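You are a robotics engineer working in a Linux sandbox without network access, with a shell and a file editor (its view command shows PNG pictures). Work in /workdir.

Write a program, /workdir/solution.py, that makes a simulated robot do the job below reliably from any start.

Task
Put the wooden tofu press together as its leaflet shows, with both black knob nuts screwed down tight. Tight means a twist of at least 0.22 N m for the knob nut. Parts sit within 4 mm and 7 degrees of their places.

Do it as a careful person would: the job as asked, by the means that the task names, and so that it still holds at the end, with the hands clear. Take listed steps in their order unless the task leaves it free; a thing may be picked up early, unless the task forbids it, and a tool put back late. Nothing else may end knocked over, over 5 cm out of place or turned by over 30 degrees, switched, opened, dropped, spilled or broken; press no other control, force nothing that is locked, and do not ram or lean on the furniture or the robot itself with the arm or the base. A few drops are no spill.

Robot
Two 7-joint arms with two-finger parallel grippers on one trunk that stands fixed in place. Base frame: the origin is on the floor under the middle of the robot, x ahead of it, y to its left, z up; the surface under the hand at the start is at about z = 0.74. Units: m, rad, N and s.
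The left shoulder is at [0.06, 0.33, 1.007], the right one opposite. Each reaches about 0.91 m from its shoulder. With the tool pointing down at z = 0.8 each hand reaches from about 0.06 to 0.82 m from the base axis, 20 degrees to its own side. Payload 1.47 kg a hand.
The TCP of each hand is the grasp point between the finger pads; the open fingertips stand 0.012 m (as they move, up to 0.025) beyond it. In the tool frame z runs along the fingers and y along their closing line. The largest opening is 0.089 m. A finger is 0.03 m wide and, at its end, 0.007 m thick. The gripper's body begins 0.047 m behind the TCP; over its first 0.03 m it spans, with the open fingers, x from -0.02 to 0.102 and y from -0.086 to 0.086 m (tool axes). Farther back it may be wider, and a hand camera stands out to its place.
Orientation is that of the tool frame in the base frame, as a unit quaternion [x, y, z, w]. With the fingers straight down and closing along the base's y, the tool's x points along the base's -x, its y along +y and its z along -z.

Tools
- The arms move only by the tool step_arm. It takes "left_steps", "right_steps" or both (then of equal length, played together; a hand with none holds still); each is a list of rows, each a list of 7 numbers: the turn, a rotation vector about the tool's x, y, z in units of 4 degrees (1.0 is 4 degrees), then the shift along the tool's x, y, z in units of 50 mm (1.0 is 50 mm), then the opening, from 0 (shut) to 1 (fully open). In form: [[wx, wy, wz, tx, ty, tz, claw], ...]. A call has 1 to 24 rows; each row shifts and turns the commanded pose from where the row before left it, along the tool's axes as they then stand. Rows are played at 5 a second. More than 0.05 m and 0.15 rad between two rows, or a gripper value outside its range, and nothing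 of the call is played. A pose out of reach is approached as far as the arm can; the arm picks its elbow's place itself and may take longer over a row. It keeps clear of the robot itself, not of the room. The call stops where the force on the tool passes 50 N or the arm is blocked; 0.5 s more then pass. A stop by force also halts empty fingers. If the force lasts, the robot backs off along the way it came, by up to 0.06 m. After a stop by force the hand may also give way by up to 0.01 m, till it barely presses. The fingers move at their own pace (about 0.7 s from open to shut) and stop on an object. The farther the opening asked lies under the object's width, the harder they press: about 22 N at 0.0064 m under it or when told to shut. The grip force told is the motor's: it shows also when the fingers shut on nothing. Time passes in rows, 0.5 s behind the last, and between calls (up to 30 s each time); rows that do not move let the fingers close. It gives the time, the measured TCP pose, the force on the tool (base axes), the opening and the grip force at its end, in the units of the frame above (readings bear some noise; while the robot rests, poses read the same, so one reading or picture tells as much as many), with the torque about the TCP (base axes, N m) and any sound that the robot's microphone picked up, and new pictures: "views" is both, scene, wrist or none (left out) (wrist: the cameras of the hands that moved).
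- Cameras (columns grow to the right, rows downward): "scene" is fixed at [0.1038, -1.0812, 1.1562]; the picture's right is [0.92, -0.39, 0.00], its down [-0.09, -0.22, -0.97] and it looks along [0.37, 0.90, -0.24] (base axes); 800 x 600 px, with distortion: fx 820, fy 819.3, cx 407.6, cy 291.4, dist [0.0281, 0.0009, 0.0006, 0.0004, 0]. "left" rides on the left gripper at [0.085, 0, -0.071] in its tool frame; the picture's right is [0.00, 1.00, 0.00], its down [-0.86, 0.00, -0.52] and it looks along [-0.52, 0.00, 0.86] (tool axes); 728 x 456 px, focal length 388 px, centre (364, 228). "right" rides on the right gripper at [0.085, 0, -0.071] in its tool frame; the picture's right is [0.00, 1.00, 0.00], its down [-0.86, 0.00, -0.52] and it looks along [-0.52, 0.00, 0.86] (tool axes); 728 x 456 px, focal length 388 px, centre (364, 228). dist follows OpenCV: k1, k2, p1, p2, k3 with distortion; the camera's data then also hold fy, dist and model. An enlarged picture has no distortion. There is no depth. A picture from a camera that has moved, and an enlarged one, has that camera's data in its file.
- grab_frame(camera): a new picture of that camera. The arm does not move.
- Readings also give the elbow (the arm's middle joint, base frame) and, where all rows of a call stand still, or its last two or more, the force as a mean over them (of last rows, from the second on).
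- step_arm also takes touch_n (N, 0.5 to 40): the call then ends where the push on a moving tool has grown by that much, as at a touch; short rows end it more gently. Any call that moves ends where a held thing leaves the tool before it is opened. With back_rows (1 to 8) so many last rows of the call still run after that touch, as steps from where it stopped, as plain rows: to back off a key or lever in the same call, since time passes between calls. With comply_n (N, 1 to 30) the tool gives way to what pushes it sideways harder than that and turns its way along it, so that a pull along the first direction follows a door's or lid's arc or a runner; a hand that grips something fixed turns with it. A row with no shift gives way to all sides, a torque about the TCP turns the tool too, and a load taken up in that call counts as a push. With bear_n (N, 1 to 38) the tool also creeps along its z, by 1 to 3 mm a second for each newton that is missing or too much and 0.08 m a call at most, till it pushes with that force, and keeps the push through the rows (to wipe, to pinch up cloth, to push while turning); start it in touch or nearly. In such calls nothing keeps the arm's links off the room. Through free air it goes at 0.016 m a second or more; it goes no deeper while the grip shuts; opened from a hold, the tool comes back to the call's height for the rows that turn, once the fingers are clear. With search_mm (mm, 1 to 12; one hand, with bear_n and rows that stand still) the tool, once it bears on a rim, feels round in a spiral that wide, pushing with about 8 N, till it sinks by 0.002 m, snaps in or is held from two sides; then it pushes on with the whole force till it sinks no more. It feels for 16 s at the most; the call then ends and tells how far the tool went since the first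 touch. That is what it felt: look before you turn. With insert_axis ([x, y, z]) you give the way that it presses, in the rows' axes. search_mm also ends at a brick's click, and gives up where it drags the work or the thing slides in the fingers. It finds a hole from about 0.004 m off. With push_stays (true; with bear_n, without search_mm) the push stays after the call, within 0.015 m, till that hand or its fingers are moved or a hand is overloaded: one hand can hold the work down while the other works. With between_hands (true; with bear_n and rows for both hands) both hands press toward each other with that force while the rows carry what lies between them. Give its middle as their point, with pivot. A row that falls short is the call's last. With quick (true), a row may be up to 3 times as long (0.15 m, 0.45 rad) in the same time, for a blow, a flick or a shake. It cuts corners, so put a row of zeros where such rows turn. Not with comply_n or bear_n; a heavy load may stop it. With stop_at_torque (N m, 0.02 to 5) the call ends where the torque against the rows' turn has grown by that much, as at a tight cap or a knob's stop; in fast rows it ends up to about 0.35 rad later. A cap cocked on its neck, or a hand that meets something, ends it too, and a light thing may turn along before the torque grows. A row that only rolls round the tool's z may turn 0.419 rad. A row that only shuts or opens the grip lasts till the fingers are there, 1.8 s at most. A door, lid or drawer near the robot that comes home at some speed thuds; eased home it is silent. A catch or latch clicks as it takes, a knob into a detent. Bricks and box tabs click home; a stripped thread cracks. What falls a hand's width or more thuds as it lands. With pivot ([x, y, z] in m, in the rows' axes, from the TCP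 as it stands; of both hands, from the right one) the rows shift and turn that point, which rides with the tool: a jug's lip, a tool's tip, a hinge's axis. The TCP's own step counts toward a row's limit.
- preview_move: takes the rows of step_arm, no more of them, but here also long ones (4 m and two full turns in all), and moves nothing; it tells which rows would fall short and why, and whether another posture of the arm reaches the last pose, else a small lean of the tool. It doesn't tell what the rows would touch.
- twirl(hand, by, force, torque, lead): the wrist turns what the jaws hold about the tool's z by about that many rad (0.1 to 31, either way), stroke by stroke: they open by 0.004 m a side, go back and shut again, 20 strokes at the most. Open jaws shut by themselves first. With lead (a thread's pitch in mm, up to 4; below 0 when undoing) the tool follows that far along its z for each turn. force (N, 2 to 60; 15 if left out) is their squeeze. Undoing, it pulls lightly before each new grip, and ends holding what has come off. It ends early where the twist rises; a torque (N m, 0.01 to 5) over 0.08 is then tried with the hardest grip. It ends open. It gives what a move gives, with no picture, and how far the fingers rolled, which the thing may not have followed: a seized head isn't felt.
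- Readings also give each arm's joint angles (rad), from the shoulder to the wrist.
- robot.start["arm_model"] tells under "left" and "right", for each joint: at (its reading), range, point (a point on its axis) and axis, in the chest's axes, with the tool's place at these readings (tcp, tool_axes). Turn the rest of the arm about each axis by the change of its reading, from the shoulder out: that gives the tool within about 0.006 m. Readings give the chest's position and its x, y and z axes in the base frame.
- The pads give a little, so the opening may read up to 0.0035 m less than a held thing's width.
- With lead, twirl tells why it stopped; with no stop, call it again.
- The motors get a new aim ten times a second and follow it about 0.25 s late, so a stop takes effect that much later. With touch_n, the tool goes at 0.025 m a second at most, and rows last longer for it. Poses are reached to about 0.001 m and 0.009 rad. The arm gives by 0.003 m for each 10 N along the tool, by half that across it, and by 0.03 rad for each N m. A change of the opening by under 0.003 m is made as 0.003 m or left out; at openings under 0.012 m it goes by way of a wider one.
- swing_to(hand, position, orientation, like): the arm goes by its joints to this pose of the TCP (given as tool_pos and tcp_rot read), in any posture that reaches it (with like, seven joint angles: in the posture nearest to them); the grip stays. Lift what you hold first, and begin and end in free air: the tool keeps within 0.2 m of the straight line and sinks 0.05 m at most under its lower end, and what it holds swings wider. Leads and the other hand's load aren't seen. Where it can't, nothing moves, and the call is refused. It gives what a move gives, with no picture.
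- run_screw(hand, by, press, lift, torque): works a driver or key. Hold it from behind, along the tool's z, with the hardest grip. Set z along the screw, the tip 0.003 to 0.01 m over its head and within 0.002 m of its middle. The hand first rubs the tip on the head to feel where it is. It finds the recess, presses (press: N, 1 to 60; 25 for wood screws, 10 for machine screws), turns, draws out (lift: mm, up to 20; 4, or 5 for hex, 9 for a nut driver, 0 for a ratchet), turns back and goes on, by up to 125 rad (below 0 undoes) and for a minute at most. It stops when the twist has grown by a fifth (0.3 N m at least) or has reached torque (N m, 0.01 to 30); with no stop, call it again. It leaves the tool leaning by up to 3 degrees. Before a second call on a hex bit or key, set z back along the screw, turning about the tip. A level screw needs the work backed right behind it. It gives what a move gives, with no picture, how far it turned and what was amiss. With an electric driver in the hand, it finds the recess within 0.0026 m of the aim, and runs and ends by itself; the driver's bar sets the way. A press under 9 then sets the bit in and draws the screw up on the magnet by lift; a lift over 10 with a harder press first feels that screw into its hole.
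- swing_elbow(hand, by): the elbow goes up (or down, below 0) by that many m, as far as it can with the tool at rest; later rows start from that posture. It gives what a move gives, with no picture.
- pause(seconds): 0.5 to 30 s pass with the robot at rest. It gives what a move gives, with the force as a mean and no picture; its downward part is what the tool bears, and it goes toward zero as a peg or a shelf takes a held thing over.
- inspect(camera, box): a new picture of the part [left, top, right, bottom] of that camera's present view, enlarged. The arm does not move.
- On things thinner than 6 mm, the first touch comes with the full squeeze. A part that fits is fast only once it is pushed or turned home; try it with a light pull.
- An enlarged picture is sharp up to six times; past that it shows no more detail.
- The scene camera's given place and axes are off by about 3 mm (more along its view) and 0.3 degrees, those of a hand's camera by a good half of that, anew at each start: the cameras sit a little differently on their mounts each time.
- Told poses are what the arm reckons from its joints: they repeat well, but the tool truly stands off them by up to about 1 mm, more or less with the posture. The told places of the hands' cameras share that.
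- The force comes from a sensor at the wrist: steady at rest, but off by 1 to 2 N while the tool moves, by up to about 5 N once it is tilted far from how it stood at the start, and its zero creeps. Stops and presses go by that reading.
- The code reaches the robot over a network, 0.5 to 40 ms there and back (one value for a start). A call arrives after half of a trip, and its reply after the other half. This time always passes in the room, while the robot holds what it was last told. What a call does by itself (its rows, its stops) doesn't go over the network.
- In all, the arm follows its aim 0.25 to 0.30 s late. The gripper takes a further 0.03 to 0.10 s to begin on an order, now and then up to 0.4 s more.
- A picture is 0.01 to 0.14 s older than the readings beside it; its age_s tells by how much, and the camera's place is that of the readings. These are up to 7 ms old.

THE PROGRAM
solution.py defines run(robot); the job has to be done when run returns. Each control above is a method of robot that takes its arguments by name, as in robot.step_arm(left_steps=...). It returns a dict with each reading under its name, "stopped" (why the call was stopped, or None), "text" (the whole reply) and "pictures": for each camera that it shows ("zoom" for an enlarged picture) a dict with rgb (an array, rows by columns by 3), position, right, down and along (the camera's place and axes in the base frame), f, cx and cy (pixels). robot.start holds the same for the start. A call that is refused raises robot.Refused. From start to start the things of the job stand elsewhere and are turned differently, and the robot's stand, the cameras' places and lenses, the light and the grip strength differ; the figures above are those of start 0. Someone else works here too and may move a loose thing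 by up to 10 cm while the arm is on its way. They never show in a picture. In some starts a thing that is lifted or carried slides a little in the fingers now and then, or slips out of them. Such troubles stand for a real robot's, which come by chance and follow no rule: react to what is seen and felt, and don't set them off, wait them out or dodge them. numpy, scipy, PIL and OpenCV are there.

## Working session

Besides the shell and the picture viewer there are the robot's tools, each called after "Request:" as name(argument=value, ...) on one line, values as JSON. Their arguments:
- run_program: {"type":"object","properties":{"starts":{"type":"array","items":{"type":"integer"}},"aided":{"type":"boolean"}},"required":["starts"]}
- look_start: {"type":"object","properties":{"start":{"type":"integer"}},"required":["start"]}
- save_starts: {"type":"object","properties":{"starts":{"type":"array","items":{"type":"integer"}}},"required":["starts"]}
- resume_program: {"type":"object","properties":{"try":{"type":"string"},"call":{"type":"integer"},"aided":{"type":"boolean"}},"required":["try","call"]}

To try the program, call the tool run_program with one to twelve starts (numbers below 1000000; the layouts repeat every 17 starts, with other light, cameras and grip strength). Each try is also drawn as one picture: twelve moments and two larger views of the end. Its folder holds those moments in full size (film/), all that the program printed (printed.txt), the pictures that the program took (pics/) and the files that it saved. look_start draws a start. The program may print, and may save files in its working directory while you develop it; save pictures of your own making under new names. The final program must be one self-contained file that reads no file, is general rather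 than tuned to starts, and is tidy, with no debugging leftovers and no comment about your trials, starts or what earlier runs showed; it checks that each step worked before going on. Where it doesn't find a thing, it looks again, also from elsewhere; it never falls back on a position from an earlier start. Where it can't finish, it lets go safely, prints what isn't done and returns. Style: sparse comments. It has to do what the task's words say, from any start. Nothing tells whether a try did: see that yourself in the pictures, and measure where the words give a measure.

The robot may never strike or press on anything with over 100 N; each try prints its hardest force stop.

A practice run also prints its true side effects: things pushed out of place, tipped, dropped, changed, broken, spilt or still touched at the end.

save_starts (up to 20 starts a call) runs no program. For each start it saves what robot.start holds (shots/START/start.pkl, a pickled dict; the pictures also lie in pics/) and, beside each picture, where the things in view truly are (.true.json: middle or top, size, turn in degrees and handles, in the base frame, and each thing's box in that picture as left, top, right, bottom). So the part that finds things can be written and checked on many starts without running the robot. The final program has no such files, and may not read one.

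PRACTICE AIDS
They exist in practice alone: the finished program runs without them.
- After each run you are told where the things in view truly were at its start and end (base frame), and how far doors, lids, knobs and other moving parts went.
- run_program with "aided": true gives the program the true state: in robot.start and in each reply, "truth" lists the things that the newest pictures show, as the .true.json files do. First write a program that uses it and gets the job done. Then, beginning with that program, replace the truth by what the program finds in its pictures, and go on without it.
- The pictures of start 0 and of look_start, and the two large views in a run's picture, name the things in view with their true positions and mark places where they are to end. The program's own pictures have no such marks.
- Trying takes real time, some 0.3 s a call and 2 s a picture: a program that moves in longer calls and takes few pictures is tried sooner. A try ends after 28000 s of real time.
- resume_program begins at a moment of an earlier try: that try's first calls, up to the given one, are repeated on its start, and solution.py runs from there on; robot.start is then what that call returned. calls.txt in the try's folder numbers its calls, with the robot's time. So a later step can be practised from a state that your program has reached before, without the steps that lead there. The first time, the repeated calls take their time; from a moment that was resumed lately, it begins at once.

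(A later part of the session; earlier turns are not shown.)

```bash
cd /workdir; cat src/f_plan.py src/g_scene.py src/g_wrench.py
```

```text
# ---------------------------------------------------------------- planning grips and ways

MAP = Grid(0.1, 1.1, -0.75, 0.8)
MARGINS = ((2, 2), (4, 3), (8, 4), (14, 5))  # mm sideways and downward
MARGIN_COSTS = np.array([np.inf, 5, 1.6, 0.5, 0])
CLUTTER_HEIGHT, HOVER, PLAY = 34 * MM, 10 * MM, 6 * MM
SIXTH = np.pi / 3
Grip = namedtuple('Grip', 'T width gap cost')
Plan = namedtuple('Plan', 'cost hand grip start lean way goal')


class Heights:
    """How high things stand on each place of the table, grown by each of the margins."""

    def __init__(self, shapes, clutter):
        self.top = np.full(MAP.size, TABLE, np.float32)
        for corners in sorted((apply(T, c) for shape, T in shapes for c in shape.corners), key=lambda c: c[:, 2].max()):
            MAP.fill(self.top, corners, corners[:, 2].max())
        self.grown = np.stack([cv2.dilate(self.top, cv2.getStructuringElement(cv2.MORPH_ELLIPSE, (wide + 1,) * 2))
                               + high * MM for wide, high in MARGINS], -1)
        self.clutter = TABLE + CLUTTER_HEIGHT * clutter

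    def cost(self, points):
        """How tight the room is round the points; infinite where they would hit something."""
        cells = MAP.cells(points)
        clear = (points[..., 2, None] > self.grown[cells]).all(-2).sum(-1)
        return MARGIN_COSTS[clear] + 4 * (points[..., 2] < self.clutter[cells]).any(-1)

    def air_under(self, points):
        """How far the points are from resting on something."""
        cells = MAP.cells(points)
        under = np.maximum(self.grown[(*cells, 1)] - MARGINS[1][1] * MM, self.clutter[cells])
        return max((points[:, 2] - under).min(), TABLE - points[:, 2].min())

    def lack(self, points, margin):
        """How far the points would have to rise to be clear."""
        cells = MAP.cells(points)
        return (np.maximum(self.grown[(*cells, margin)], self.clutter[cells] * (margin == -1)) - points[:, 2]).max()


@lru_cache(None)
def grips(kind):
    """Ways to take a part: the tool's pose in the part's axes, and how poor a hold that is."""
    pad = np.array(list(itertools.product(np.arange(-14, 15, 2), [0], np.arange(-33, 0, 2)))) * MM
    ends = kind.middle + kind.half * np.array(list(itertools.product((-1, 1), repeat=3)))
    found = []
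    for pinch, sign, entry, way in itertools.product(kind.pinches, (-1, 1), (X, Y, Z), (-1, 1)):
        if entry @ pinch or (sign < 0 and kind.folds > 1 and not pinch[2]):
            continue
        width, side = round(2 * kind.half @ pinch, 4), np.abs(np.cross(pinch, entry))
        face = kind.half * (1 - pinch) + pinch
        if kind.folds > 2:
            face[:2] = np.where(pinch[:2], 1, (2.5 if kind.round else 4.5) * MM)
        deepest, room = 2 * kind.half @ entry, face @ side
        depths = [d * MM for d in (7, 10, 13, 18, 24, 32) if d * MM < deepest + 2 * MM]
        shifts = [s * MM for s in (0, 6, -6, 14, -14, 22, -22, 32, -32, 46, -46, 60, -60) if abs(s) * MM < room + 4 * MM]
        sinks = [(tilt, depth, depth) for tilt in np.arange(-55, 56, 5) * DEG for depth in depths]
        if deepest < 20 * MM:  # only a corner of the pads finds room on a thin part
            sinks += [(tilt, deepest - spare - 15 * MM * abs(np.sin(tilt)), deepest - spare)
                      for tilt in np.arange(-55, 56, 5) * DEG for spare in (2.3 * MM, 4.3 * MM) if abs(tilt) > 0.1]
        for (tilt, depth, bite), shift in itertools.product(sinks, shifts):
            ahead = way * entry * np.cos(tilt) + side * np.sin(tilt)
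            R = np.stack([np.cross(sign * pinch, ahead), sign * pinch, ahead], 1)
            tip = way * entry * (depth - deepest / 2) + side * shift
            touched = (np.abs(tip + pad @ R.T) <= face).all(1)
            if touched.sum() < 8:
                continue
            patch = pad[touched]
            centre = patch.mean(0)
            T = pose(kind.middle + tip - finger_tip(width) * ahead, R)
            unseen = max(((ends - T[:3, 3]) @ R[:, 0]).max() - 0.078, 0)
            cost = (np.square(6 * MM / norm(patch - centre, axis=1).mean()) + np.square(centre[0] / (7 * MM))
                    + np.square((tip + R @ centre) @ side / (55 * MM)) + np.square(9 * MM / bite)
                    + min(unseen / (3 * MM), 6))
            found.append(Grip(T, width, min(width + 2 * PLAY, WIDEST), cost))
    return found


def leaned(T, lean):
    """The tool's pose leaned sideways about its fingertips."""
    return swung(T, apply(T, 0.02 * Z), unit(np.cross(T[:3, 1], Z)) * lean)


def way_up(T):
    """The steepest direction along the pads."""
    return unit(Z - T[..., 2, 1, None] * T[..., :3, 1])


def way_in(kind, grip, T, heights):
    """A direction from which the open hand gets to pose T without meeting the part, or None."""
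    shape, skin = hand_shape(grip.width, grip.gap), apply(inv(grip.T), kind.shape.skin)
    for way in (way_up(T), -T[:3, 2]):
        backs = np.outer(np.arange(0, 2 * LIFT, 5 * MM), way)
        if not any(shape.holds(skin - back @ T[:3, :3], 1.5 * MM) for back in backs):
            if heights.cost(apply(T, shape.skin) + backs[::2, None]).max() < np.inf:
                return way
    return None


def best_plan(kind, T, goals, rise, heights, hands, avoided, bound=np.inf):
    """The best grip that takes a part from pose T to one of the goals, coming down on that from so high."""
    if not goals:
        return None
    choices = grips(kind)
    G, own = np.array([g.T for g in choices]), np.array([g.cost for g in choices])
    starts = np.array([T @ twin for twin in kind.twins])
    goals, best = np.array(goals), Plan(bound, *[None] * 6)

    def strains(hand, poses, up):
        high = poses.copy()
        high[..., :3, 3] += up
        cost = np.maximum(hand.strain(poses), hand.strain(high)) + np.square(poses[..., 2, 1] / 0.4)
        for other, failed in avoided:
            near = norm(poses[..., :3, 3] - failed[:3, 3], axis=-1) < 0.04
            cost += 3 * ((other is hand) & near & ((poses[..., :3, :3] * failed[:3, :3]).sum((-1, -2)) > 2.85))
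        return cost

    def cheapest(costs, poses, skin, most):
        found, left = (most, None), np.flatnonzero(costs < most)
        for least, k in sorted(zip(costs[left] + heights.cost(spread(poses[left], skin[::23])), left)):
            if least >= found[0]:
                break
            found = min(found, (costs[k] + heights.cost(apply(poses[k], skin)), k), key=first)
        return found

    usable = np.flatnonzero(((starts[:, 2, :3] @ G[:, :3, 2].T).min(0) < -np.cos(STEEPEST))
                            & ((goals[:, 2, :3] @ G[:, :3, 2].T).min(0) < -np.cos(STEEPEST)))
    if not len(usable):
        return None
    taking, leaving = starts @ G[usable, None], goals @ G[usable, None]
    for hand in hands:
        leave = strains(hand, leaving, rise * Z)
        for lean, extra in ((0, 0), (4, 3), (-4, 3), (7, 5), (-7, 5)):
            tilt = Rotation.from_rotvec(unit(np.cross(taking[..., :3, 1], Z)).reshape(-1, 3) * lean * DEG)
            tilt = tilt.as_matrix().reshape(taking.shape[:2] + (3, 3))
            poses = taking.copy()
            poses[..., :3, :3] = tilt @ taking[..., :3, :3]
            poses[..., :3, 3] += 0.02 * (taking[..., :3, 2] - poses[..., :3, 2])
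            take = strains(hand, poses, LIFT * way_up(poses)) + extra
            least = own[usable] + take.min(1) + leave.min(1)
            for i in np.argsort(least):
                if least[i] >= best.cost:
                    break
                grip = choices[usable[i]]
                shape = hand_shape(grip.width, grip.gap)
                there, a = cheapest(take[i], poses[i], shape.skin, best.cost - grip.cost - leave[i].min())
                if a is None:
                    continue
                here, b = cheapest(leave[i], leaving[i], shape.skin, best.cost - grip.cost - there)
                way = None if b is None else way_in(kind, grip, poses[i, a], heights)
                if way is not None:
                    best = Plan(grip.cost + there + here, hand, grip, starts[a], lean * DEG, way, goals[b])
    return best if best.hand else None


def best_strokes(T, heights, hands):
    """Hand and grip for turning the nut at T, and the angles about its rod between which that hand can go."""
    angles, best = np.arange(24) * 15, (np.inf, None)
    for grip in grips(NUT):
        tip = apply(grip.T, finger_tip(grip.width) * Z)
        if grip.T[1, 1] < 0.9 or grip.T[2, 2] > -np.cos(41 * DEG) or abs(tip[0]) > MM or grip.cost > best[0]:
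            continue
        poses = np.array([T @ about(Z, angle) @ grip.T for angle in angles])
        room = [heights.cost(apply(P, hand_shape(grip.width, grip.gap).skin)) for P in poses]
        for hand, sixths in itertools.product(hands, (1, 2, 3, 4)):
            costs = hand.strain(poses) + room
            worst = np.max([np.roll(costs, -k) for k in range(4 * sixths + 1)], 0) + grip.cost + 4 / sixths
            if worst.min() < best[0]:
                low = yaw_of(T) + angles[worst.argmin()] * DEG
                best = (worst.min(), (hand, grip, low, low + sixths * SIXTH))
    if best[1] is None:
        raise Trouble('neither hand can turn the knob nut')
    return best[1]


def best_way(hand, goal, opening, heights):
    """Up, across and down to goal, as low as leaves room for the hand and its load."""
    skin = hand.skin(opening)
    low, best = max(hand.T[2, 3], goal[2, 3]), (np.inf, None)
    for inward in (0, 0.07, 0.15):
        height = low
        while height + inward / 2 < min(best[0], 1.25):
            across = hand.crossing(goal, height, inward)
            lack = max(heights.lack(apply(T, skin), -1) for T in across) + 12 * MM
            if lack > MM:
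                height += max(min(lack, 0.04), 5 * MM)
                continue
            up, down = ([hand.within_reach(shifted(T, z * Z)) for z in np.arange(0.01, height - T[2, 3], 0.01)]
                        for T in (hand.T, goal))
            if all(heights.lack(apply(T, skin), 0) < 0 for T in down[2:]):
                close = any(heights.lack(apply(T, skin), 0) > 0 for T in up[2:])
                way = [up + across[:1], across[1:], down[::-1] + [goal]]
                best = min(best, (height + inward / 2 + 0.1 * close, way), key=first)
            break
    if best[1] is None:
        raise Trouble(f'no free way for the {hand.side} hand')
    return best[1]


# ---------------------------------------------------------------- what stands where

FREE = (0.02, 0.02, 0.01, 0.03, 0.03, 0.3)
SLIDING = (0.01, 0.01, 0.003, 0.004, 0.004, 0.1)
SEATED = (2 * MM, 2 * MM, 3 * MM, 0.03, 0.03, 0.03)
RESTING = (0.02, 0.02, 1.5 * MM, 0.002, 0.002, 0.5)
CERTAIN, SURE, LIKELY, FAINT = 0.82, 0.74, 0.58, 0.42


class Thing:
    """seat: its place on the base, once it is in; lost: it has to be looked for; found: it has been, from close by."""

    def __init__(self, kind, T, found=False):
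        self.kind, self.T, self.found = kind, T, found
        self.seat, self.tight, self.lost = None, False, False

    @property
    def middle(self):
        return apply(self.T, self.kind.middle)


def calibrate(hand, views, base):
    """Finds how the camera sits on the hand from pictures of the base taken all round."""
    for _ in range(2):
        fits = [(view, fit(BASE.shape, base, [view], (), FREE, (5, 2.5, 1.2, 0.7))) for view in views]
        seen = [(view.tool, inv(view.tool @ hand.camera_fix) @ f.T) for view, f in fits if f.score > 0.6]
        if len(seen) < 3:
            raise Trouble('the base is not clear in the pictures')

        def misfit(x):
            errors = [inv(base @ flat_pose(*x[6:], 0)) @ tool @ nudge(x[:6]) @ T for tool, T in seen]
            errors = [np.r_[E[:3, 3] / (0.35 * MM), turn_vector(E[:3, :3]) / (0.08 * DEG)] for E in errors]
            return np.concatenate([*errors, x[:3] / (2 * MM), x[3:6] / 0.003])

        x = least_squares(misfit, np.zeros(9), x_scale=MM).x
        hand.camera_fix, base = nudge(x[:6]), base @ flat_pose(*x[6:], 0)
    return base


def settled(kind, T, rest):
    """The pose rest, slid and turned along the table to where T is."""
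    spin = 0 if kind.round and abs(rest[2, 2]) > 0.9 else spin_of(T[:3, :3] @ rest[:3, :3].T)
    middle = apply(rest, kind.middle)
    return shifted(swung(rest, middle, Z * spin), (apply(T, kind.middle) - middle) * (1, 1, 0))


def squared(kind, T, within):
    """T with one of its axes set plumb, if that takes less than the angle given."""
    if kind.round:
        T = T @ about(Z, np.arctan2(T[2, 1], T[2, 0]) / DEG)
    up = max((*T[:3, :3].T, *-T[:3, :3].T), key=lambda axis: axis[2])
    angle = np.arccos(min(up[2], 1))
    return swung(T, apply(T, kind.middle), unit(np.cross(up, Z)) * angle) if angle < within else T


def lowest(kind, T):
    return apply(T, kind.shape.skin)[:, 2].min()


def fallen(kind, T):
    """Where a part that is let go at T comes to rest: one that leans falls upright over its lowest edge."""
    if not 0.4 < T[2, 2] < 0.99:
        return T
    skin = apply(T, kind.shape.skin)
    return swung(T, skin[skin[:, 2].argmin()], unit(np.cross(T[:3, 2], Z)) * np.arccos(T[2, 2]))


def levelled(kind, T):
    """T set right down on the table or a holder, if it nearly lies there."""
    T = squared(kind, T, 3 * DEG)
    drop = min(TABLE + np.array([0, 9, RACK_TOP]) * MM - lowest(kind, T), key=abs)
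    return shifted(T, drop * Z) if drop > -3 * MM else T


class Scene:
    def __init__(self):
        self.things, self.base, self.leaflet, self.holders = [], None, [], []
        self.clutter, self.area, self.bare = np.zeros((3, *MAP.size), np.uint8)

    def of(self, kind):
        return [thing for thing in self.things if thing.kind is kind]

    def seated(self, kind):
        return [thing for thing in self.of(kind) if thing.seat is not None]

    def free_seats(self, kind):
        return {k: seat for k, seat in enumerate(kind.seats) if k not in [thing.seat for thing in self.of(kind)]}

    def shapes(self, *without):
        return [(thing.kind.shape, thing.T) for thing in self.things if thing not in without]

    def bulk(self, *without):
        return self.shapes(*without) + self.leaflet

    def heights(self, *without):
        return Heights(self.bulk(*without) + self.holders, self.clutter)

    def occluders(self, thing, T):
        near = [(shape, S) for shape, S in self.shapes(thing) if norm(S[:2, 3] - T[:2, 3]) < 0.3]
        racked = thing.kind in (SIDE, END) and T[2, 2] > 0.99 and abs(T[2, 3] - TABLE - thing.kind.floor) < 3 * MM
        return near + [(SLOT, T)] * int(racked)

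    def fit(self, thing, views, T, loose=RESTING, **options):
        """Fits the thing near T. loose holds for level axes through its middle."""
        frame = pose(apply(T, thing.kind.middle), turn(Z * spin_of(T)))
        within = inv(frame) @ T
        found = fit(Group([(thing.kind.shape, within)]), frame, views, self.occluders(thing, T), loose, **options)
        return found._replace(T=found.T @ within)

    def move_base(self, T):
        before, self.base.T = self.base.T, flat_pose(*T[:2, 3], yaw_of(T))
        for thing in self.things:
            if thing.seat is not None:
                thing.T = self.base.T @ inv(before) @ thing.T

    def follow_press(self, views):
        """Finds the base again by all that stands on it. Gives its pose as these pictures show it."""
        members = [t for t in self.things if t is self.base or t.seat is not None and t.kind is not NUT]
        press = Group([(thing.kind.shape, inv(self.base.T) @ thing.T) for thing in members])
        known, whole = self.base.T, Fit(None, -1, 0)
        for x, y in itertools.product((0, -9 * MM, 9 * MM, -18 * MM, 18 * MM), (0, -9 * MM, 9 * MM)):
            if whole.score < SURE:
                found = fit(press, known @ pose((x, y, 0)), views, self.shapes(*members), SLIDING, (5, 2.5, 1.2))
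                whole = max(whole, found, key=lambda f: f.score)
        self.move_base(whole.T)
        base = self.fit(self.base, views, whole.T, (MM, MM, 1.5 * MM, 0.003, 0.003, 0.01), reaches=(2.5, 1.2), scan=2)
        self.note('base', whole.score, base.score, base.seen)
        self.move_base(base.T if base.score > LIKELY else known)
        if base.score <= LIKELY:
            raise Trouble('the base is not where it was seen')
        return base.T

    def seat_of(self, kind, T):
        """The seat that a part at T is in, or None."""
        leeway = {END: 7, NUT: 8}.get(kind, 4) * MM
        for k, seat in enumerate(kind.seats):
            off = inv(self.base.T @ seat) @ T
            shift = apply(off, kind.middle) - kind.middle + 4 * MM * Z * (kind is NUT)
            tipped = min(np.arccos(np.clip(off[2, 2] * twin[2, 2], -1, 1)) for twin in kind.twins)
            turned = 0 if kind.folds > 2 else min(apart(off, twin)[1] for twin in kind.twins)
            if norm(shift[:2]) < 4 * MM and abs(shift[2]) < leeway and max(tipped, turned) < 0.1:
                return k
        return None

    def merit(self, thing, views, T):
        """How surely the pictures show the thing at T."""
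        kind, others, rated = thing.kind, self.occluders(thing, T), []
        for view in views:
            way = view.camera[:3, 3] - apply(T, kind.middle)
            seen = len(visible_edges(view, kind.shape, T, others)[0])
            rated.append((seen * (seen > 30) * unit(way)[2] ** 4 / norm(way) ** 3, view))
        rated = [pair for pair in sorted(rated, key=first, reverse=True)[:3] if pair[0] > 0]
        if not rated:
            return 0.0
        weights, views = zip(*rated)
        fits = [self.fit(thing, [view], T, [1.5 * MM] * 3 + [0.006] * 3, reaches=(3, 1.5, 0.7)) for view in views]
        merit = np.average([f.score for f in fits], weights=weights)
        merit -= 0.5 * max(0.5 - colour_match(kind, T, views, others), 0)
        return merit - 0.5 * max(0.8 - bare_round(kind.shape, T, views, self.bulk(thing)), 0)

    def collides(self, thing, T):
        skin = thing.kind.shape.skin
        return any(shape.holds(apply(inv(S) @ T, skin), -3 * MM) for shape, S in self.shapes(thing))

    def refined(self, thing, views, T):
        """Merit and pose of the thing, slid and turned along the table from T."""
        kind, found = thing.kind, []
        for guess in (T, swung(T, apply(T, kind.middle), Z * np.pi))[:1 + (kind is SIDE and T[2, 2] > 0.99)]:
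            fitted = self.fit(thing, views, guess, scan=3 * (len(views) == 1)).T
            found.append((self.merit(thing, views, fitted), settled(kind, fitted, guess)))
        return max(found, key=first)

    def candidates(self, kind, views):
        """Merits and poses of the places where the pictures may show such a part as it is laid out, the best first."""
        guesses = Search(views, WORK, self.bulk()).best(kind, pose((TABLE + kind.floor) * Z), yaw_range(kind), kind.count + 3)
        return sorted((self.refined(Thing(kind, None), views, T) for _, T in guesses), key=first, reverse=True)

    def guesses(self, kind, views, grid, count):
        """Poses that the edges in the pictures suggest for a part that stands, or for a round one that lies."""
        search, lying = Search(views, grid, self.bulk()), pose((TABLE + kind.half[0]) * Z) @ about(Y, 90)
        found = search.best(kind, pose((TABLE + kind.floor) * Z), yaw_range(kind), count)
        return [T for _, T in found + (search.best(kind, lying, yaw_range(kind, False), count) if kind.round else [])]

    def spots(self, kind, views):
        """Where a part may be, and how likely that is."""
        likely = Evidence(kind, views, Grid(0.3, 0.92, -0.5, 0.52, 5 * MM), self).likely(5, (0.06, np.pi))
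        rated = [self.refined(Thing(kind, None), views, T) for T in self.guesses(kind, views, WORK, 3)]
        found = [(score, apply(T, kind.middle)) for score, T in likely + [(2 * merit - 1, T) for merit, T in rated]]
        return [(score, spot) for score, spot in found if score > 0.15 and self.bare[MAP.cells(spot)]]

    def locate(self, kind, views, spot):
        """Merit and pose of a part near the spot, however it lies."""
        bounds = np.repeat(spot[:2], 2) + (-0.15, 0.15, -0.15, 0.15)
        evidence = Evidence(kind, views, Grid(*bounds, 3 * MM), self)
        thing, loose, found = Thing(kind, None), [0.006] * 3 + [0.2] * 3, [(0.0, None)]
        heights = self.heights()

        def afloat(T):
            return np.interp(heights.air_under(apply(T, kind.shape.skin)), (2.5 * MM, 10 * MM), (0, 0.3))

        guesses = [T for _, T in evidence.likely(10, (7 * MM, 0.2))] + self.guesses(kind, views, Grid(*bounds), 2)
        guesses = [self.fit(thing, views, T, loose, reaches=(8, 4, 2)) for T in guesses]
        fits = [max((self.fit(thing, views, guess.T @ twin, loose, reaches=(5, 2.5, 1.2, 0.8)) for twin in kind.lookalikes),
                    key=lambda f: weight(f) - afloat(f.T) * f.seen) for guess in sorted(guesses, key=weight)[-5:]]
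        fits += [self.fit(thing, views, self.base.T @ seat, SEATED, scan=3) for seat in self.free_seats(kind).values()
                 if norm(apply(self.base.T, seat[:3, 3])[:2] - spot[:2]) < 0.08]
        for fitted in fits:
            T = levelled(kind, fitted.T)
            if apply(T, kind.middle)[0] > 0.3 and (not self.collides(thing, T) or self.seat_of(kind, T) in self.free_seats(kind)):
                colour = evidence.rate(np.array([T @ pose(kind.middle)]))[0]
                merit = min(self.merit(thing, views, T), fitted.score + 0.1)
                found.append((merit + 0.2 * min(colour, 0.5) - afloat(fitted.T), T))
        return max(found, key=first)

    def find_leaflet(self, views):
        behind = apply(self.base.T, BASE.shape.skin)[:, 0].max()
        search = Search(views, Grid(behind - 0.04, behind + 0.2, -0.35, 0.45), self.shapes())
        guesses = search.best(LEAFLET, pose(TABLE * Z), np.arange(-110, -69) * DEG, 5)
        loose = (0.02, 0.02, 1.5 * MM, 0.02, 0.02, 0.5)
        T = max((fit(LEAFLET.shape, T, views, self.shapes(), loose, (8, 4, 2)) for _, T in guesses), key=lambda f: f.score).T
        self.leaflet = [(LEAFLET_BULK, flat_pose(*T[:2, 3], yaw_of(T)))]

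    def find_holders(self, views):
        search = Search(views, WORK)
        for kind in HOLDERS:
            guesses = [T for _, T in search.best(kind, pose(TABLE * Z), yaw_range(kind), 4)]
            guesses += [flat_pose(*thing.T[:2, 3], yaw_of(thing.T)) for thing in self.of(SIDE) if thing.seat is None]
            merit, T = max((self.refined(Thing(kind, None), views, T) for T in guesses), key=first)
            self.note('holders', merit)
            if merit > (LIKELY if any(shape is kind.shape for shape, _ in self.holders) else FAINT):
                self.holders = [(shape, S) for shape, S in self.holders if shape is not kind.shape] + [(kind.shape, T)]

    def map_table(self, views):
        """Marks the area between the parts, the bare top round it, and the coloured things that are not parts."""
        MAP.fill(self.area, np.vstack([apply(T, shape.skin) for shape, T in self.shapes() + self.holders]), 1)
        odd, grey, seen = 0, 0, 0
        for view in views:
            image, valid = MAP.warp(view, TABLE + 0.006, self.bulk() + self.holders, 5)
            off = np.abs(tints(image) - view.hand.table_tint)
            odd = odd + (valid & (off[..., :2] > (0.2, 0.09)).any(2))
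            grey, seen = grey + (valid & (off < (0.06, 0.04, 0.5)).all(2)), seen + valid
        clutter = cv2.morphologyEx((odd > 0.6 * seen).astype(np.uint8), cv2.MORPH_OPEN, np.ones((3, 3)))
        self.clutter = cv2.dilate(cv2.morphologyEx(clutter, cv2.MORPH_CLOSE, np.ones((13, 13))), np.ones((5, 5)))
        patches = ndimage.label(ndimage.binary_opening((grey > 0.5 * seen) | (self.area > 0), iterations=6))[0]
        top = ndimage.binary_fill_holes(patches == np.bincount(patches[self.area > 0]).argmax())
        self.bare = top & (self.clutter == 0) | (self.area > 0)

    def stop_overs(self, thing, rests):
        """Poses for the thing on the freest places of the table, standing as in one of the rests."""
        if not rests:
            return []
        kind, heights, places, poses = thing.kind, self.heights(thing), MAP.points(0), []
        room = ndimage.distance_transform_edt((heights.top < TABLE + MM) & (self.clutter == 0)) * MAP.step
        room = np.minimum(room, 2 * ndimage.distance_transform_edt(self.area) * MAP.step) * (places[..., 0] < 0.72)
        for _ in range(9):
            x, y, _ = spot = places[np.unravel_index(room.argmax(), room.shape)]
            room[norm(places - spot, axis=2) < 0.07] = 0
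            for rest, yaw in itertools.product(rests, np.arange(0, 360, 30) * DEG):
                T = flat_pose(x, y, yaw) @ pose(-rest[:3, :3] @ kind.middle, rest[:3, :3])
                poses.append(shifted(T, (TABLE - lowest(kind, T)) * Z))
        skins = spread(np.array(poses), kind.shape.skin) + 6 * MM * Z
        fitting = (heights.cost(skins) < 1) & self.area[MAP.cells(skins)].all(1)
        return list(itertools.compress(poses, fitting))

    def note(self, *args):
        pass



# ---------------------------------------------------------------- screwing down

TIGHT, TIGHT_ENOUGH = 0.31, 0.26


class Wrench:
    """A hand that turns the knob nut at T to and fro between the angles high and low about its rod."""

    def __init__(self, T, bottom, heights, hands):
        self.T, self.bottom, self.firm = T, bottom, False
        self.hand, self.grip, self.low, self.high = best_strokes(shifted(T, (bottom - T[2, 3]) * Z), heights, hands)

    @property
    def angle(self):
        middle = (self.low + self.high) / 2
        return middle + wrap(yaw_of(self.hand.T @ inv(self.grip.T)) - middle)

    @property
    def twist(self):
        hand = self.hand
        return (hand.torque + np.cross(hand.T[:3, 3] - self.T[:3, 3], hand.force))[2]

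    def at(self, angle, sunk=0.0):
        return flat_pose(*self.T[:2, 3], angle, max(self.T[2, 3] - sunk, self.bottom)) @ self.grip.T

    def swing(self, to, step=0.13, lead=0.0, **options):
        start = self.angle
        angles = np.linspace(start, to, int(abs(to - start) / step) + 2)[1:]
        return self.hand.play([self.at(angle, lead * (start - angle)) for angle in angles], **options)

    def turn(self, to, step, **options):
        start, lead = self.angle, THREAD_PITCH * MM / (2 * np.pi)
        stopped = self.swing(to, step, lead, **options)
        self.T = self.T @ flat_pose(0, 0, self.angle - start, lead * (self.angle - start))
        return stopped

    def stroke(self):
        """Grips, turns and lets go. Gives the twist that the nut bore twice running, and whether the fingers slid."""
        hand, free = self.hand, self.twist
        holds = hand.close_on(self.grip.width)
        gap, twists, borne = hand.gap, [], 0
        while holds and self.angle > self.low + 2 * DEG and borne < TIGHT and len(twists) < 60:
            if self.firm:
                self.turn(self.angle - 3 * DEG, 1.2 * DEG)
                twists.append(self.twist - free)
                borne = max(borne, min(twists[-2:]) * (len(twists) > 1))
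                self.firm = len(twists) < 3 or max(twists[-3:]) > 0.08
            else:
                self.firm, twists = self.turn(self.low, 0.1, stop_at_torque=0.1) is not None, twists + [0]
            holds = hand.gap < gap + 0.7 * MM
        self.log = twists, gap, hand.gap
        hand.open(self.grip.gap)
        return borne, not holds
```

```bash
cd /workdir; cat dev/hooks.py dev/log.sh dev/brief.sh dev/show.py dev/common.py dev/x.py; ls runs | tail -30; nproc
```

```text
# dev hooks
import sys, pickle, traceback
np.set_printoptions(precision=2,suppress=True,linewidth=200)
LOG=[]; VIEWS=[]; NOW=[0]
def six_of(T): return np.r_[T[:3,3]*1e3,turn_vector(T[:3,:3])/DEG]
_look=Hand.look
def look(self):
    v=_look(self); v.n=len(VIEWS); VIEWS.append(dict(side=self.side,rgb=v.rgb,f=v.f,centre=v.centre,tool=v.tool,gap=self.gap,fix=self.camera_fix,tint=self.table_tint,things=[(t.kind.name,t.T,t.seat) for t in JOB.scene.things],load=self.load and (self.load.kind.name,self.grip.T))); return v
Hand.look=look
_cu=Hand.close_ups
def close_ups(self,view):
    vs=_cu(self,view)
    for v in vs: ZOOMS.append(dict(side=self.side,rgb=v.rgb,f=v.f,centre=v.centre,tool=v.tool,gap=self.gap,fix=self.camera_fix,tint=self.table_tint,things=[],of=len(VIEWS)-1,load=(self.load.kind.name,self.grip.T)))
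    return vs
Hand.close_ups=close_ups
ZOOMS=[]
_read=Hand.read; ELBOW=[9]
def read(self,r):
    _read(self,r); self.text=r.get('text',''); self.F=r[self.side+'_finger_force']; e=r[self.side+'_elbow'][2]
    if e<ELBOW[0]-.02: ELBOW[0]=e; print('   elbow',self.side,e,r['time_s']) if e<1.1 else 0
Hand.read=read
_play=Hand.play
def play(self,poses,**o):
    r=_play(self,poses,**o)
    if r and 'as much as was asked' not in r and 'stop_at_torque' not in o: print('   STOP',self.side,r[:200],self.joints)
    return r
Hand.play=play
_fol=Hand.follow
def follow(self,way,*a,**o):
    try: _fol(self,way,*a,**o)
    except Lost: raise
    except Trouble as t:
        print('   FAIL',self.side,six_of(self.T)[:3].round(),'goal',six_of(way[-1])[:3].round(),np.round(np.array(apart(self.T,way[-1]))*(1e3,57)),np.round(self.joints,2),'reach',round(norm(self.wrist(way[-1])[0]),3),[l for l in self.text.splitlines() if 'row' in l]); raise
Hand.follow=follow
_ref=Scene.refined
def refined(self,thing,views,T):
    r=_ref(self,thing,views,T)
    if len(views)==1: print(f'   refined v{views[0].n}',thing.kind.name,round(r[0],2),six_of(inv(T)@r[1])[[0,1,5]])
    return r
Scene.refined=refined
def truth_of(job): return ''
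def note(self,what,*a):
    if what=='held':
        h,fs,g,H=a; up=np.sign((h.T@H)[2,2]); print(f'   v{len(VIEWS)-1}',' '.join(f'{f.score:.2f}' for f in fs[:3]+[g]),(six_of(inv(H)@g.T)[[0,1,2,4]]*(1,1,up,1)).round(1))
    elif what=='located': print(f'   located v{len(VIEWS)-1}',a[0].name,f'{a[1]:.2f}',a[2] is not None and ((apply(a[2],a[0].middle)*1e3).round(),a[2][2,:3].round(2)))
    elif what in('base','miss','holders','stood'): OUT[-1]+=f' {what[0]} '+' '.join(f'{x:.2g}' if x<9 else f'{x:.0f}' for x in a)
    elif what=='plan':
        thing,k,p=a
        if p: self.nominal=p.grip.T
        print('PLAN',thing.kind.name,thing.middle*1e3,k,p and f"{p.hand.side} cost {p.cost:.1f} tilt {np.arccos(-(p.start@p.grip.T)[2,2])/DEG:.0f} lean {p.lean/DEG:.0f} tip {apply(p.grip.T,finger_tip(p.grip.width)*Z)*1e3}")
    elif what=='gripped':
        OUT[-1]+=f' gap {a[0].gap} F{a[0].F}'
    elif what in('mouth','down'): OUT[-1]+=f' {what} {a[0]:.1f}'+'!'*(len(a)>1 and bool(a[1]))
    elif what=='seated':
        t,f,P=a; off=inv(P)@f.T; print(f'   IN v{len(VIEWS)-1} {f.score:.2f} n{f.seen}',((apply(off,t.kind.middle)-t.kind.middle)*1e3).round(1),(turn_vector(off[:3,:3])/DEG).round(1))
    elif what=='nut': print(f'   nut v{len(VIEWS)-1} {a[0].score:.2f}',six_of(inv(a[1])@a[0].T)[[0,1,2,5]].round(1),f'z{a[0].T[2,3]*1e3-740:.1f} t{a[2]/2/np.pi:.1f}')
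    elif what=='stroke': OUT[-1]+=f' | {a[0]:.2f} {"slip" if a[1] else ""} '+' '.join(f'{t*100:.0f}' for t in a[2].log[0])+f' g{a[2].log[1]*1e3:.1f}'
    else: print('  ',what,*[np.round(x,3 if what in('nut','creep','stroke','closed','open') else 1).tolist() if isinstance(x,(float,np.ndarray)) else x for x in a])
Job.note=note; Scene.note=note
_init=Job.__init__
def init(self,robot):
    global JOB
    JOB=self; _init(self,robot)
Job.__init__=init
_run=run
_print=print; OUT=['']
def print(*a): OUT.append(' '.join(map(str,a)))
class Counter:
    def __init__(s,robot): s.r=robot; s.n=RESUME[1] if RESUME else 0
    def __getattr__(s,k):
        a=getattr(s.r,k)
        if not callable(a) or isinstance(a,type): return a
        def f(**kw):
            s.n+=1; return a(**kw)
        return f
RESUME=None; SNAPS={}
def snap(job):
    sc=job.scene; n=job.hands[0].robot.n
    if any(h.load for h in job.hands): return
    SNAPS[n]=dict(things=[(t.kind.name,t.T,t.seat,t.tight) for t in sc.things],leaflet=[T for _,T in sc.leaflet],holders=[([k.shape for k in HOLDERS].index(sh),T) for sh,T in sc.holders],area=np.packbits(sc.area),bare=np.packbits(sc.bare),clutter=np.packbits(sc.clutter),hands=[{k:getattr(h,k) for k in ('camera_fix','bias','table_tint','opening','parked')} for h in job.hands])
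    print(f'@{n}')
def snapped(f):
    def g(self,*a):
        snap(self); return f(self,*a)
    return g
Job.install=snapped(Job.install); Job.tighten=snapped(Job.tighten)
_survey=Job.survey
def survey(self):
    if not RESUME: return _survey(self)
    s=pickle.load(open(f'/workdir/runs/{RESUME[0]}/snaps.pkl','rb'))[RESUME[1]]; sc=self.scene
    kinds={k.name:k for k in (BASE,)+STEPS}
    for name,T,seat,tight in s['things']:
        t=Thing(kinds[name],T); t.seat=seat; t.tight=tight; sc.things.append(t)
    sc.base=sc.of(BASE)[0]; sc.leaflet=[(LEAFLET_BULK,T) for T in s['leaflet']]; sc.holders=[(HOLDERS[k].shape,T) for k,T in s['holders']]; self.surveyed=True; sc.bare=np.unpackbits(s.get('bare',s['area']))[:MAP.size[0]*MAP.size[1]].reshape(MAP.size); sc.area=np.unpackbits(s['area'])[:MAP.size[0]*MAP.size[1]].reshape(MAP.size); sc.clutter=np.unpackbits(s['clutter'])[:MAP.size[0]*MAP.size[1]].reshape(MAP.size)
    for h,d in zip(self.hands,s['hands']): h.__dict__.update(d); h.rest()
Job.survey=survey
DROPS={}; CUR=[None]; TIP=[0]
_play2=Hand.play
def play2(self,poses,**o):
    if self.load and CUR[0] is not None:
        for k,(A,B) in enumerate(zip([self.T,*poses],poses)):
            CUR[0]-=norm(A[:3,3]-B[:3,3])
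            if CUR[0]<0:
                CUR[0]=None; _play2(self,poses[:k+1],**o); TIP[0] and _play2(self,between(self.T,shifted(swung(self.T,self.T[:3,3],(self.T@inv(self.grip.T))[:3,0]*TIP[0]*DEG),.02*Z))); t=self.unload(); t.lost=True; self.open(self.grip.gap)
                raise Lost(f'INJECTED {t.kind.name} at {(t.middle*1e3).round()}')
    return _play2(self,poses,**o)
Hand.play=play2
_take=Job.take
def take(self,thing,plan):
    d=DROPS.get(thing.kind.name); CUR[0]=d.pop(0) if d and not thing.found and not hasattr(thing,'tried') else None; thing.tried=1
    CUR[0],TIP[0]=CUR[0] if isinstance(CUR[0],tuple) else (CUR[0],0)
    return _take(self,thing,plan)
Job.take=take
_refresh=Job.refresh
def refresh(self):
    if RESUME and not SNAPS: return survey(self)
    _refresh(self)
Job.refresh=refresh
def run(robot):
    try: _run(Counter(robot))
    except Exception: print('Trace',traceback.format_exc().splitlines()[-1][:100]); sys.exc_info()[0] is Trouble or print(traceback.format_exc()[-500:])
    open('log.txt','w').write('\n'.join(OUT)+'\n'); _print('\n'.join(l.split(' b 0')[0][:90] for l in OUT if l.startswith(('Troub','Trace','Not','The')))[-600:])
    pickle.dump(SNAPS,open('snaps.pkl','wb'))
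    VIEWS.extend(ZOOMS)
    for v in VIEWS: v['rgb']=cv2.imencode('.png',v['rgb'])[1]
    pickle.dump(VIEWS,open('views.pkl','wb'))
#!/bin/bash
sed 's/  */ /g; s/\[ /[/g; s/ \]/]/g' /workdir/runs/$1/log.txt | cut -c1-170
#!/bin/bash
/workdir/dev/log.sh $1 | grep -v '^ v[0-9]\|elbow\|^ nut v' | sed 's/ b 0\.[0-9]* 0\.[0-9]* [0-9]*//g; s/array(//g' | cut -c1-130
exec(open('/workdir/dev/common.py').read())
V=load_run(sys.argv[1]); ims=[overlay(V[int(n.rstrip('r'))],items=[] if n.endswith('r') else None) for n in sys.argv[2:]]
montage(ims,2 if len(ims)<=4 else 3,'/workdir/dev/m.png',728 if len(ims)<=4 else 600)
import glob, pickle, json, sys, time
exec(''.join(open(f).read() for f in sorted(glob.glob('/workdir/src/*.py'))))
np.set_printoptions(precision=2,suppress=True,linewidth=220)
class FakeHand:
    def __init__(s): s.gap=0.0887; s.camera_fix=np.eye(4)
def draw(view,shape,T,others=(),im=None,col=(255,0,0)):
    im=view.rgb.copy() if im is None else im
    p,_=visible_edges(view,shape,T,others)
    for u in view.project(apply(T,p))[0]: cv2.circle(im,(int(u[0]*16),int(u[1]*16)),16,col,-1,cv2.LINE_AA,4)
    return im
def montage(ims,cols,f,w=728):
    ims=[cv2.resize(i,(w,int(w*456/728)),interpolation=cv2.INTER_AREA) for i in ims]
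    while len(ims)%cols: ims.append(np.zeros_like(ims[0]))
    cv2.imwrite(f,np.vstack([np.hstack(ims[i:i+cols]) for i in range(0,len(ims),cols)])[:,:,::-1])
def six_of(T): return np.r_[T[:3,3]*1e3,turn_vector(T[:3,:3])/DEG]
def load_views(f):
    H={'left':FakeHand(),'right':FakeHand()}; V=[]
    for name,side,d,gap,q in pickle.load(open(f,'rb')):
        v=View.__new__(View); v.hand=H[side]; v.hand.side=side; v.__dict__.update(d); v.fingers=fingers_shape(round(gap,3)); v.blurs={}; v.name=name; V.append(v)
    return H,V
KINDS={k.name:k for k in (BASE,)+STEPS}
def load_run(d):
    V=[]
    for n,e in enumerate(pickle.load(open(f'/workdir/runs/{d}/views.pkl','rb'))):
        v=View.__new__(View); v.hand=FakeHand(); v.hand.side=e['side']; v.hand.camera_fix=e['fix']; v.hand.table_tint=e['tint']; v.__dict__.update(e); v.rgb=cv2.imdecode(e['rgb'],1); v.fingers=fingers_shape(round(e['gap'],3)); v.blurs={}; v.n=n; V.append(v)
    return V
def scene_of(v):
    sc=Scene()
    for name,T,seat in v.things:
        t=Thing(KINDS[name],T); t.seat=seat; sc.things.append(t)
    if sc.things: sc.base=sc.of(BASE)[0]
    return sc
def overlay(v,scale=1,items=None):
    im=cv2.resize(v.rgb,None,fx=scale,fy=scale,interpolation=cv2.INTER_CUBIC)
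    items=items if items is not None else [(KINDS[n].shape,T) for n,T,_ in v.things]
    for i,(sh,T) in enumerate(items):
        p,_=visible_edges(v,sh,T,[o for j,o in enumerate(items) if j!=i])
        for u in (v.project(apply(T,p))[0]+.5)*scale-.5: cv2.circle(im,(int(u[0]*16),int(u[1]*16)),16,[(255,0,0),(0,255,0),(0,128,255),(255,0,255)][i%4],-1,cv2.LINE_AA,4)
    cv2.putText(im,f'v{v.n} {v.hand.side}',(5,20),0,.7,(255,255,0),2)
    return im

def full_scene(run,v):
    sc=scene_of(v); S=pickle.load(open(f'/workdir/runs/{run}/snaps.pkl','rb')); s=S[min(S)]
    sc.leaflet=[(LEAFLET_BULK,T) for T in s['leaflet']]; sc.holders=[(HOLDERS[k].shape,T) for k,T in s['holders']]
    sc.area,sc.clutter=(np.unpackbits(s[k])[:MAP.size[0]*MAP.size[1]].reshape(MAP.size) for k in ('area','clutter'))
    return sc

MAPS={}
def mapped(run,V,n):
    if run not in MAPS:
        k=min(v.n for v in V if len(v.things)==13); k=k or 99; H={s:[v for v in V if v.side==s][-1].hand for s in ('left','right')}
        for v in V[:k]: v.hand=H[v.side]
        sc=full_scene(run,V[k]); sc.holders=[]; sc.note=print; sc.find_holders(V[:k]); sc.area[:]=0; sc.map_table(V[:k]); MAPS[run]=sc
    sc=full_scene(run,V[n]); sc.bare,sc.holders,sc.clutter=MAPS[run].bare,MAPS[run].holders,MAPS[run].clutter; return sc
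exec(open('/workdir/dev/common.py').read())
import re,collections
R=collections.defaultdict(list)
for run in sys.argv[1:]:
    V=load_run(run); ns=[int(x) for x in re.findall(r'IN v(\d+)',open(f'/workdir/runs/{run}/log.txt').read())]
    for n in ns:
        v=V[n]; sc=scene_of(v)
        try: base=sc.follow_press([v])
        except Trouble: print(run,n,'base'); continue
        ch=base@inv(sc.base.T)
        for t in sc.things:
            if t.seat is None: continue
            f=sc.fit(t,[v],ch@t.T,SEATED,scan=3); T=inv(ch)@f.T; off=inv(t.T)@T
            ok=f.score>LIKELY and sc.seat_of(t.kind,T)==t.seat
            R[t.kind.name].append((f.seen,f.score,ok))
            if not ok and f.seen>25: print(run,n,t.kind.name,f.seen,round(f.score,2),((apply(off,t.kind.middle)-t.kind.middle)*1e3).round(1),(turn_vector(off[:3,:3])/DEG).round(1))
for k,r in R.items():
    r=np.array(r); r=r[r[:,0]>25]; print(k,len(r),np.percentile(r[:,1],[0,5,25,50]).round(2))
016_start0
017_start0
018_start0
019_start0
020_start0
021_start0
022_start0
023_start0
024_start0
025_start0
025_start1
025_start2
025_start3
025_start5
025_start8
026_start3
027_start3
028_start5
028_start7
029_start5
029_start7
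030_start6
030_start9
031_start12
032_start3
032_start4
033_start4
034_start4
035_start4
036_start4
2
```

```bash
cd /workdir; ls runs/032_start4 runs/032_start4/film; dev/log.sh 032_start4 | sed -n 1,110p
```

```text
runs/032_start4:
calls.txt
film
film.png
log.txt
pics
printed.txt
snaps.pkl
solution.py
views.pkl

runs/032_start4/film:
00_0s.png
01_49s.png
02_100s.png
03_180s.png
04_285s.png
05_453s.png
06_631s.png
07_830s.png
08_1031s.png
09_1275s.png
10_1569s.png
11_1872s.png

 refined v12 sleeve 0.76 [0.05 -0.17 0.]
 refined v13 sleeve 0.65 [1.2 -2.51 0.] h 0.69 h 0.88
@91
PLAN drain board [802.8 353.53 749.] 0 left cost 6.6 tilt 15 lean 0 tip [0. 0. 11.]
 elbow left 1.081 179.0
 refined v14 drain board 0.96 [1.08 0.76 -0.16]
 elbow left 1.06 184.8 gap 0.0512 F23.7
 v15 0.97 0.96 0.96 3 [-0. 0. -1.4 0.1] b 0.96 0.89 198 m 13
 v16 0.96 0.96 0.96 3 [-0. 0. -1.4 0.1] b 0.96 0.93 168 m 1.7 b 0.95 0.9 168 m 1.4 mouth 1.3 down -0.4 b 0.97 0.9 327
 IN v18 0.97 n356 [0.3 0. -1.4] [-0.1 0.1 -0.1]
@122
PLAN side board [601.64 315.56 779.] 1 left cost 0.7 tilt 10 lean 0 tip [14. 0. 38.]
 refined v19 side board 0.99 [0.75 1.34 -0.33] gap 0.012 F23.0
 v20 0.96 0.96 0.96 3 [0.7 0.1 -2.5 -1.1] b 0.96 0.92 269 m 13
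 v21 0.97 0.97 0.97 3 [0.6 0.2 -2.4 -1.] b 0.93 0.92 227 m 0.53 mouth 8.3 down 1.3 b 0.94 0.89 324
 IN v22 0.98 n140 [0.4 -0.2 1.2] [-0.2 0.2 0.]
@151
PLAN side board [649.15 321.31 779.] 0 left cost 0.9 tilt 10 lean 0 tip [-14. 0. 38.]
 refined v23 side board 0.97 [0.64 0.87 -0.33] gap 0.012 F22.7
 v24 0.94 0.94 0.94 3 [0.7 -0.1 0. -0.8] b 0.95 0.89 145 m 13
 v25 0.95 0.96 0.95 3 [0.8 -0.1 0.1 -0.9] b 0.92 0.88 100 m 0.82 mouth 5.8 down 1.1 b 0.95 0.88 154
 IN v26 0.98 n132 [-0.5 0.1 0.5] [-0.1 0.3 0.1]
@179
PLAN end board [560.28 260.48 774.] 0 left cost 4.1 tilt 25 lean 0 tip [0. 0. 39.]
 refined v27 end board 0.9 [-1.8 0.88 -0.48] gap 0.01 F23.3
 v28 0.94 0.94 0.95 3 [0.7 -0. -0.1 -1.2] b 0.94 0.82 405 m 13
 v29 0.94 0.94 0.94 3 [0.8 -0. 0. -1.2] b 0.95 0.87 425 m 0.61 mouth 48.5 down 1.6 b 0.94 0.81 322
 IN v30 0.94 n155 [-0.3 -0.3 1.8] [0.5 -0.5 -0.1]
@207
PLAN end board [547.63 359.52 774.] 1 left cost 5.3 tilt 30 lean 0 tip [0. 0. 42.]
 refined v31 end board 0.95 [-1.4 1.03 0.31] gap 0.01 F22.4
 v32 0.90 0.91 0.89 3 [-0.6 0.1 -0.6 1.4] b 0.95 0.88 418 m 12
 v33 0.88 0.89 0.88 3 [-0.8 0. -0.5 1.6] b 0.96 0.81 340 m 0.95 mouth 52.1!
 landed 52.1 [-0.4, 0.4, 3.2] [12.4, -5.0, -0.1] 3.8 down 7.3 b 0.85 0.83 306
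 IN v34 0.88 n161 [-0.7 0.6 2.7] [1.1 -0.2 0.7]
@238
PLAN lid [507.66 -265.52 765.] 0 right cost 1.8 tilt 10 lean 0 tip [0. 0. 16.]
 refined v35 lid 0.87 [0.07 0.15 -0.23] gap 0.048 F22.9
 v36 0.22 0.23 0.21 33 [-0.1 -22.1 -3.4 0.2]
Trouble: the lid sits askew in the fingers
 v37 0.11 0.13 0.10 33 [0.4 14.7 -8.3 -0.5] s 1.2 b 0.83 0.86 734
 refined v42 lid 0.06 [1.92 -2.76 -0.26]
 doubt lid 0.1 h 0.8 h 0.72
 spots lid (0.69, 477.0, -238.0, 756.0) (0.5, 458.0, -205.0, 862.0) (0.4, 500.0, -236.0, 760.0)
 located v45 lid 0.99 (array([475., -238., 758.]), array([0.01, -0.84, -0.54]))
@325
PLAN lid [475.47 -237.95 757.7] aside right cost 1.9 tilt 22 lean 0 tip [0. 2. 31.]
 refined v46 lid 0.65 [-0.3 -0.07 -0.08]
Trouble: the fingers met something above the lid b 0.72 0.67 1172 h 0.87 h 0.74
 spots lid (0.57, 454.0, -253.0, 788.0) (0.4, 476.0, -238.0, 760.0)
 located v53 lid 0.99 (array([475., -238., 758.]), array([0.01, -0.85, -0.53]))
@379
PLAN lid [474.89 -238.16 757.65] aside right cost 4.9 tilt 22 lean 0 tip [0. 2. 31.]
 refined v54 lid 0.62 [-0.57 -0.32 -0.05]
Trouble: the fingers met something above the lid b 0.69 0.68 1119 h 0.82 h 0.86
 spots lid (0.58, 456.0, -232.0, 798.0) (0.4, 475.0, -238.0, 760.0)
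 located v61 lid 0.98 (array([474., -238., 758.]), array([-0. , 0.85, -0.53]))
@433
PLAN lid [473.7 -238.5 757.68] aside left cost 10.8 tilt 7 lean -4 tip [0. 4. 39.]
 refined v62 lid 0.78 [1.33 -0.58 0.1]
Trouble: the fingers met something above the lid b 0.82 0.85 740 h 0.77 h 0.71
 spots lid (0.69, 474.0, -238.0, 755.0) (0.5, 458.0, -209.0, 857.0) (0.4, 473.0, -237.0, 760.0)
 located v69 lid 1.00 (array([473., -238., 758.]), array([0. , -0.84, -0.53]))
@492
PLAN lid [472.95 -237.55 757.7] aside right cost 7.9 tilt 22 lean 0 tip [0. 2. 31.]
 refined v70 lid 0.63 [-0.49 -0.27 -0.03]
Trouble: the fingers met something above the lid b 0.7 0.67 1205 h 0.87 h 0.75
 spots lid (0.57, 451.0, -255.0, 789.0) (0.4, 473.0, -237.0, 760.0)
 located v77 lid 0.99 (array([471., -239., 758.]), array([0.01, -0.85, -0.53]))
@546
PLAN lid [471.24 -239.03 757.66] aside left cost 10.3 tilt 7 lean 4 tip [0. -4. 39.]
 refined v78 lid 0.62 [-1.78 0.22 -0.02]
Trouble: the fingers met something above the lid b 0.67 0.69 1114
 refined v83 sleeve 0.83 [0.71 -0.29 0.]
 doubt sleeve 0.8 h 0.81 h 0.84
 spots lid (0.58, 452.0, -228.0, 799.0) (0.4, 471.0, -237.0, 760.0)
 located v86 lid 0.98 (array([469., -239., 758.]), array([0. , 0.84, -0.54]))
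@611
PLAN lid [469.01 -238.59 757.72] aside left cost 13.4 tilt 7 lean -4 tip [0. 4. 39.]
 refined v87 lid 0.73 [2.6 -0.98 0.1]
Trouble: the fingers met something above the lid b 0.81 0.84 730
 refined v92 sleeve 0.88 [0.8 -0.35 0.]
 doubt sleeve 0.9 h 0.76 h 0.7
 spots lid (0.7, 471.0, -238.0, 757.0) (0.52, 453.0, -209.0, 855.0) (0.4, 467.0, -236.0, 760.0)
 located v95 lid 1.01 (array([468., -238., 758.]), array([0.01, -0.85, -0.53]))
@676
PLAN lid [468.15 -237.96 757.69] aside right cost 10.9 tilt 22 lean 0 tip [0. 2. 31.]
 refined v96 lid 0.63 [-0.48 -0.24 -0.1]
Trouble: the fingers met something above the lid b 0.7 0.7 1211 h 0.88 h 0.71
 spots lid (0.56, 448.0, -248.0, 795.0) (0.4, 469.0, -237.0, 760.0)
 located v103 lid 0.99 (array([468., -238., 758.]), array([0.01, -0.85, -0.53]))
@734
PLAN lid [467.62 -238.22 757.69] aside left cost 12.9 tilt 7 lean 4 tip [0. -4. 39.]
 refined v104 lid 0.61 [-1.51 0.06 -0.09]
Trouble: the fingers met something above the lid b 0.66 0.68 1122
 refined v109 sleeve 0.89 [1.42 -0.18 0.]
 doubt sleeve 0.9 h 0.81 h 0.82
 spots lid (0.58, 452.0, -232.0, 799.0) (0.4, 467.0, -237.0, 760.0)
 located v112 lid 0.97 (array([466., -237., 758.]), array([-0. , -0.85, -0.53]))
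@801
PLAN lid [466.24 -236.96 757.7] aside right cost 13.9 tilt 22 lean 0 tip [0. 2. 31.]
 refined v113 lid 0.63 [0.08 -0.2 0.08]
Trouble: the fingers met something above the lid b 0.82 0.87 732 h 0.77 h 0.75
 spots lid (0.69, 467.0, -237.0, 757.0) (0.53, 453.0, -212.0, 842.0) (0.4, 467.0, -237.0, 760.0)
 located v120 lid 1.01 (array([465., -238., 758.]), array([0.01, -0.84, -0.54]))
@855
PLAN lid [465.03 -237.56 757.75] aside left cost 15.8 tilt 7 lean 4 tip [0. -4. 39.]
 refined v121 lid 0.61 [-1.26 0.1 -0.03]
Trouble: the fingers met something above the lid b 0.71 0.7 1210 h 0.83 h 0.71
```

View /workdir/start0/pics/000_scene.png

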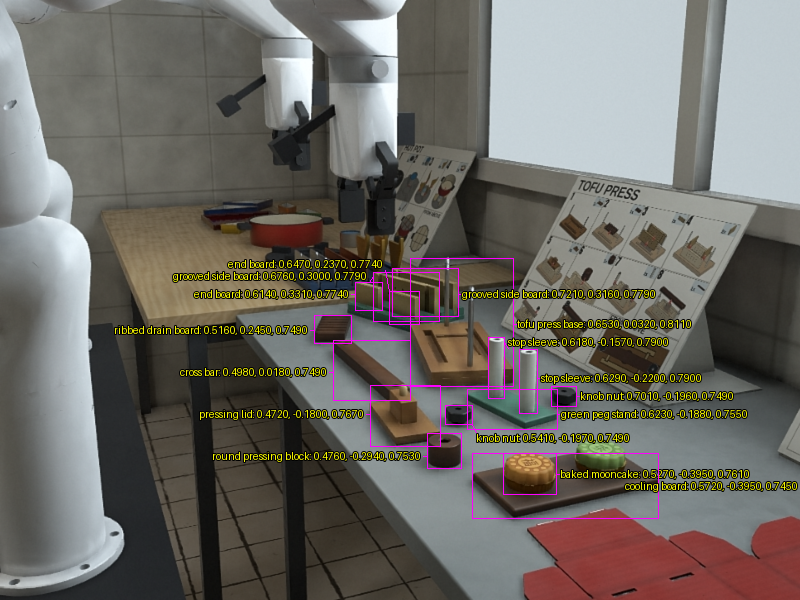

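```bash
cd /workdir; python3 dev/show.py 032_start4 30 33 34 40
```

```text
(no output)
```

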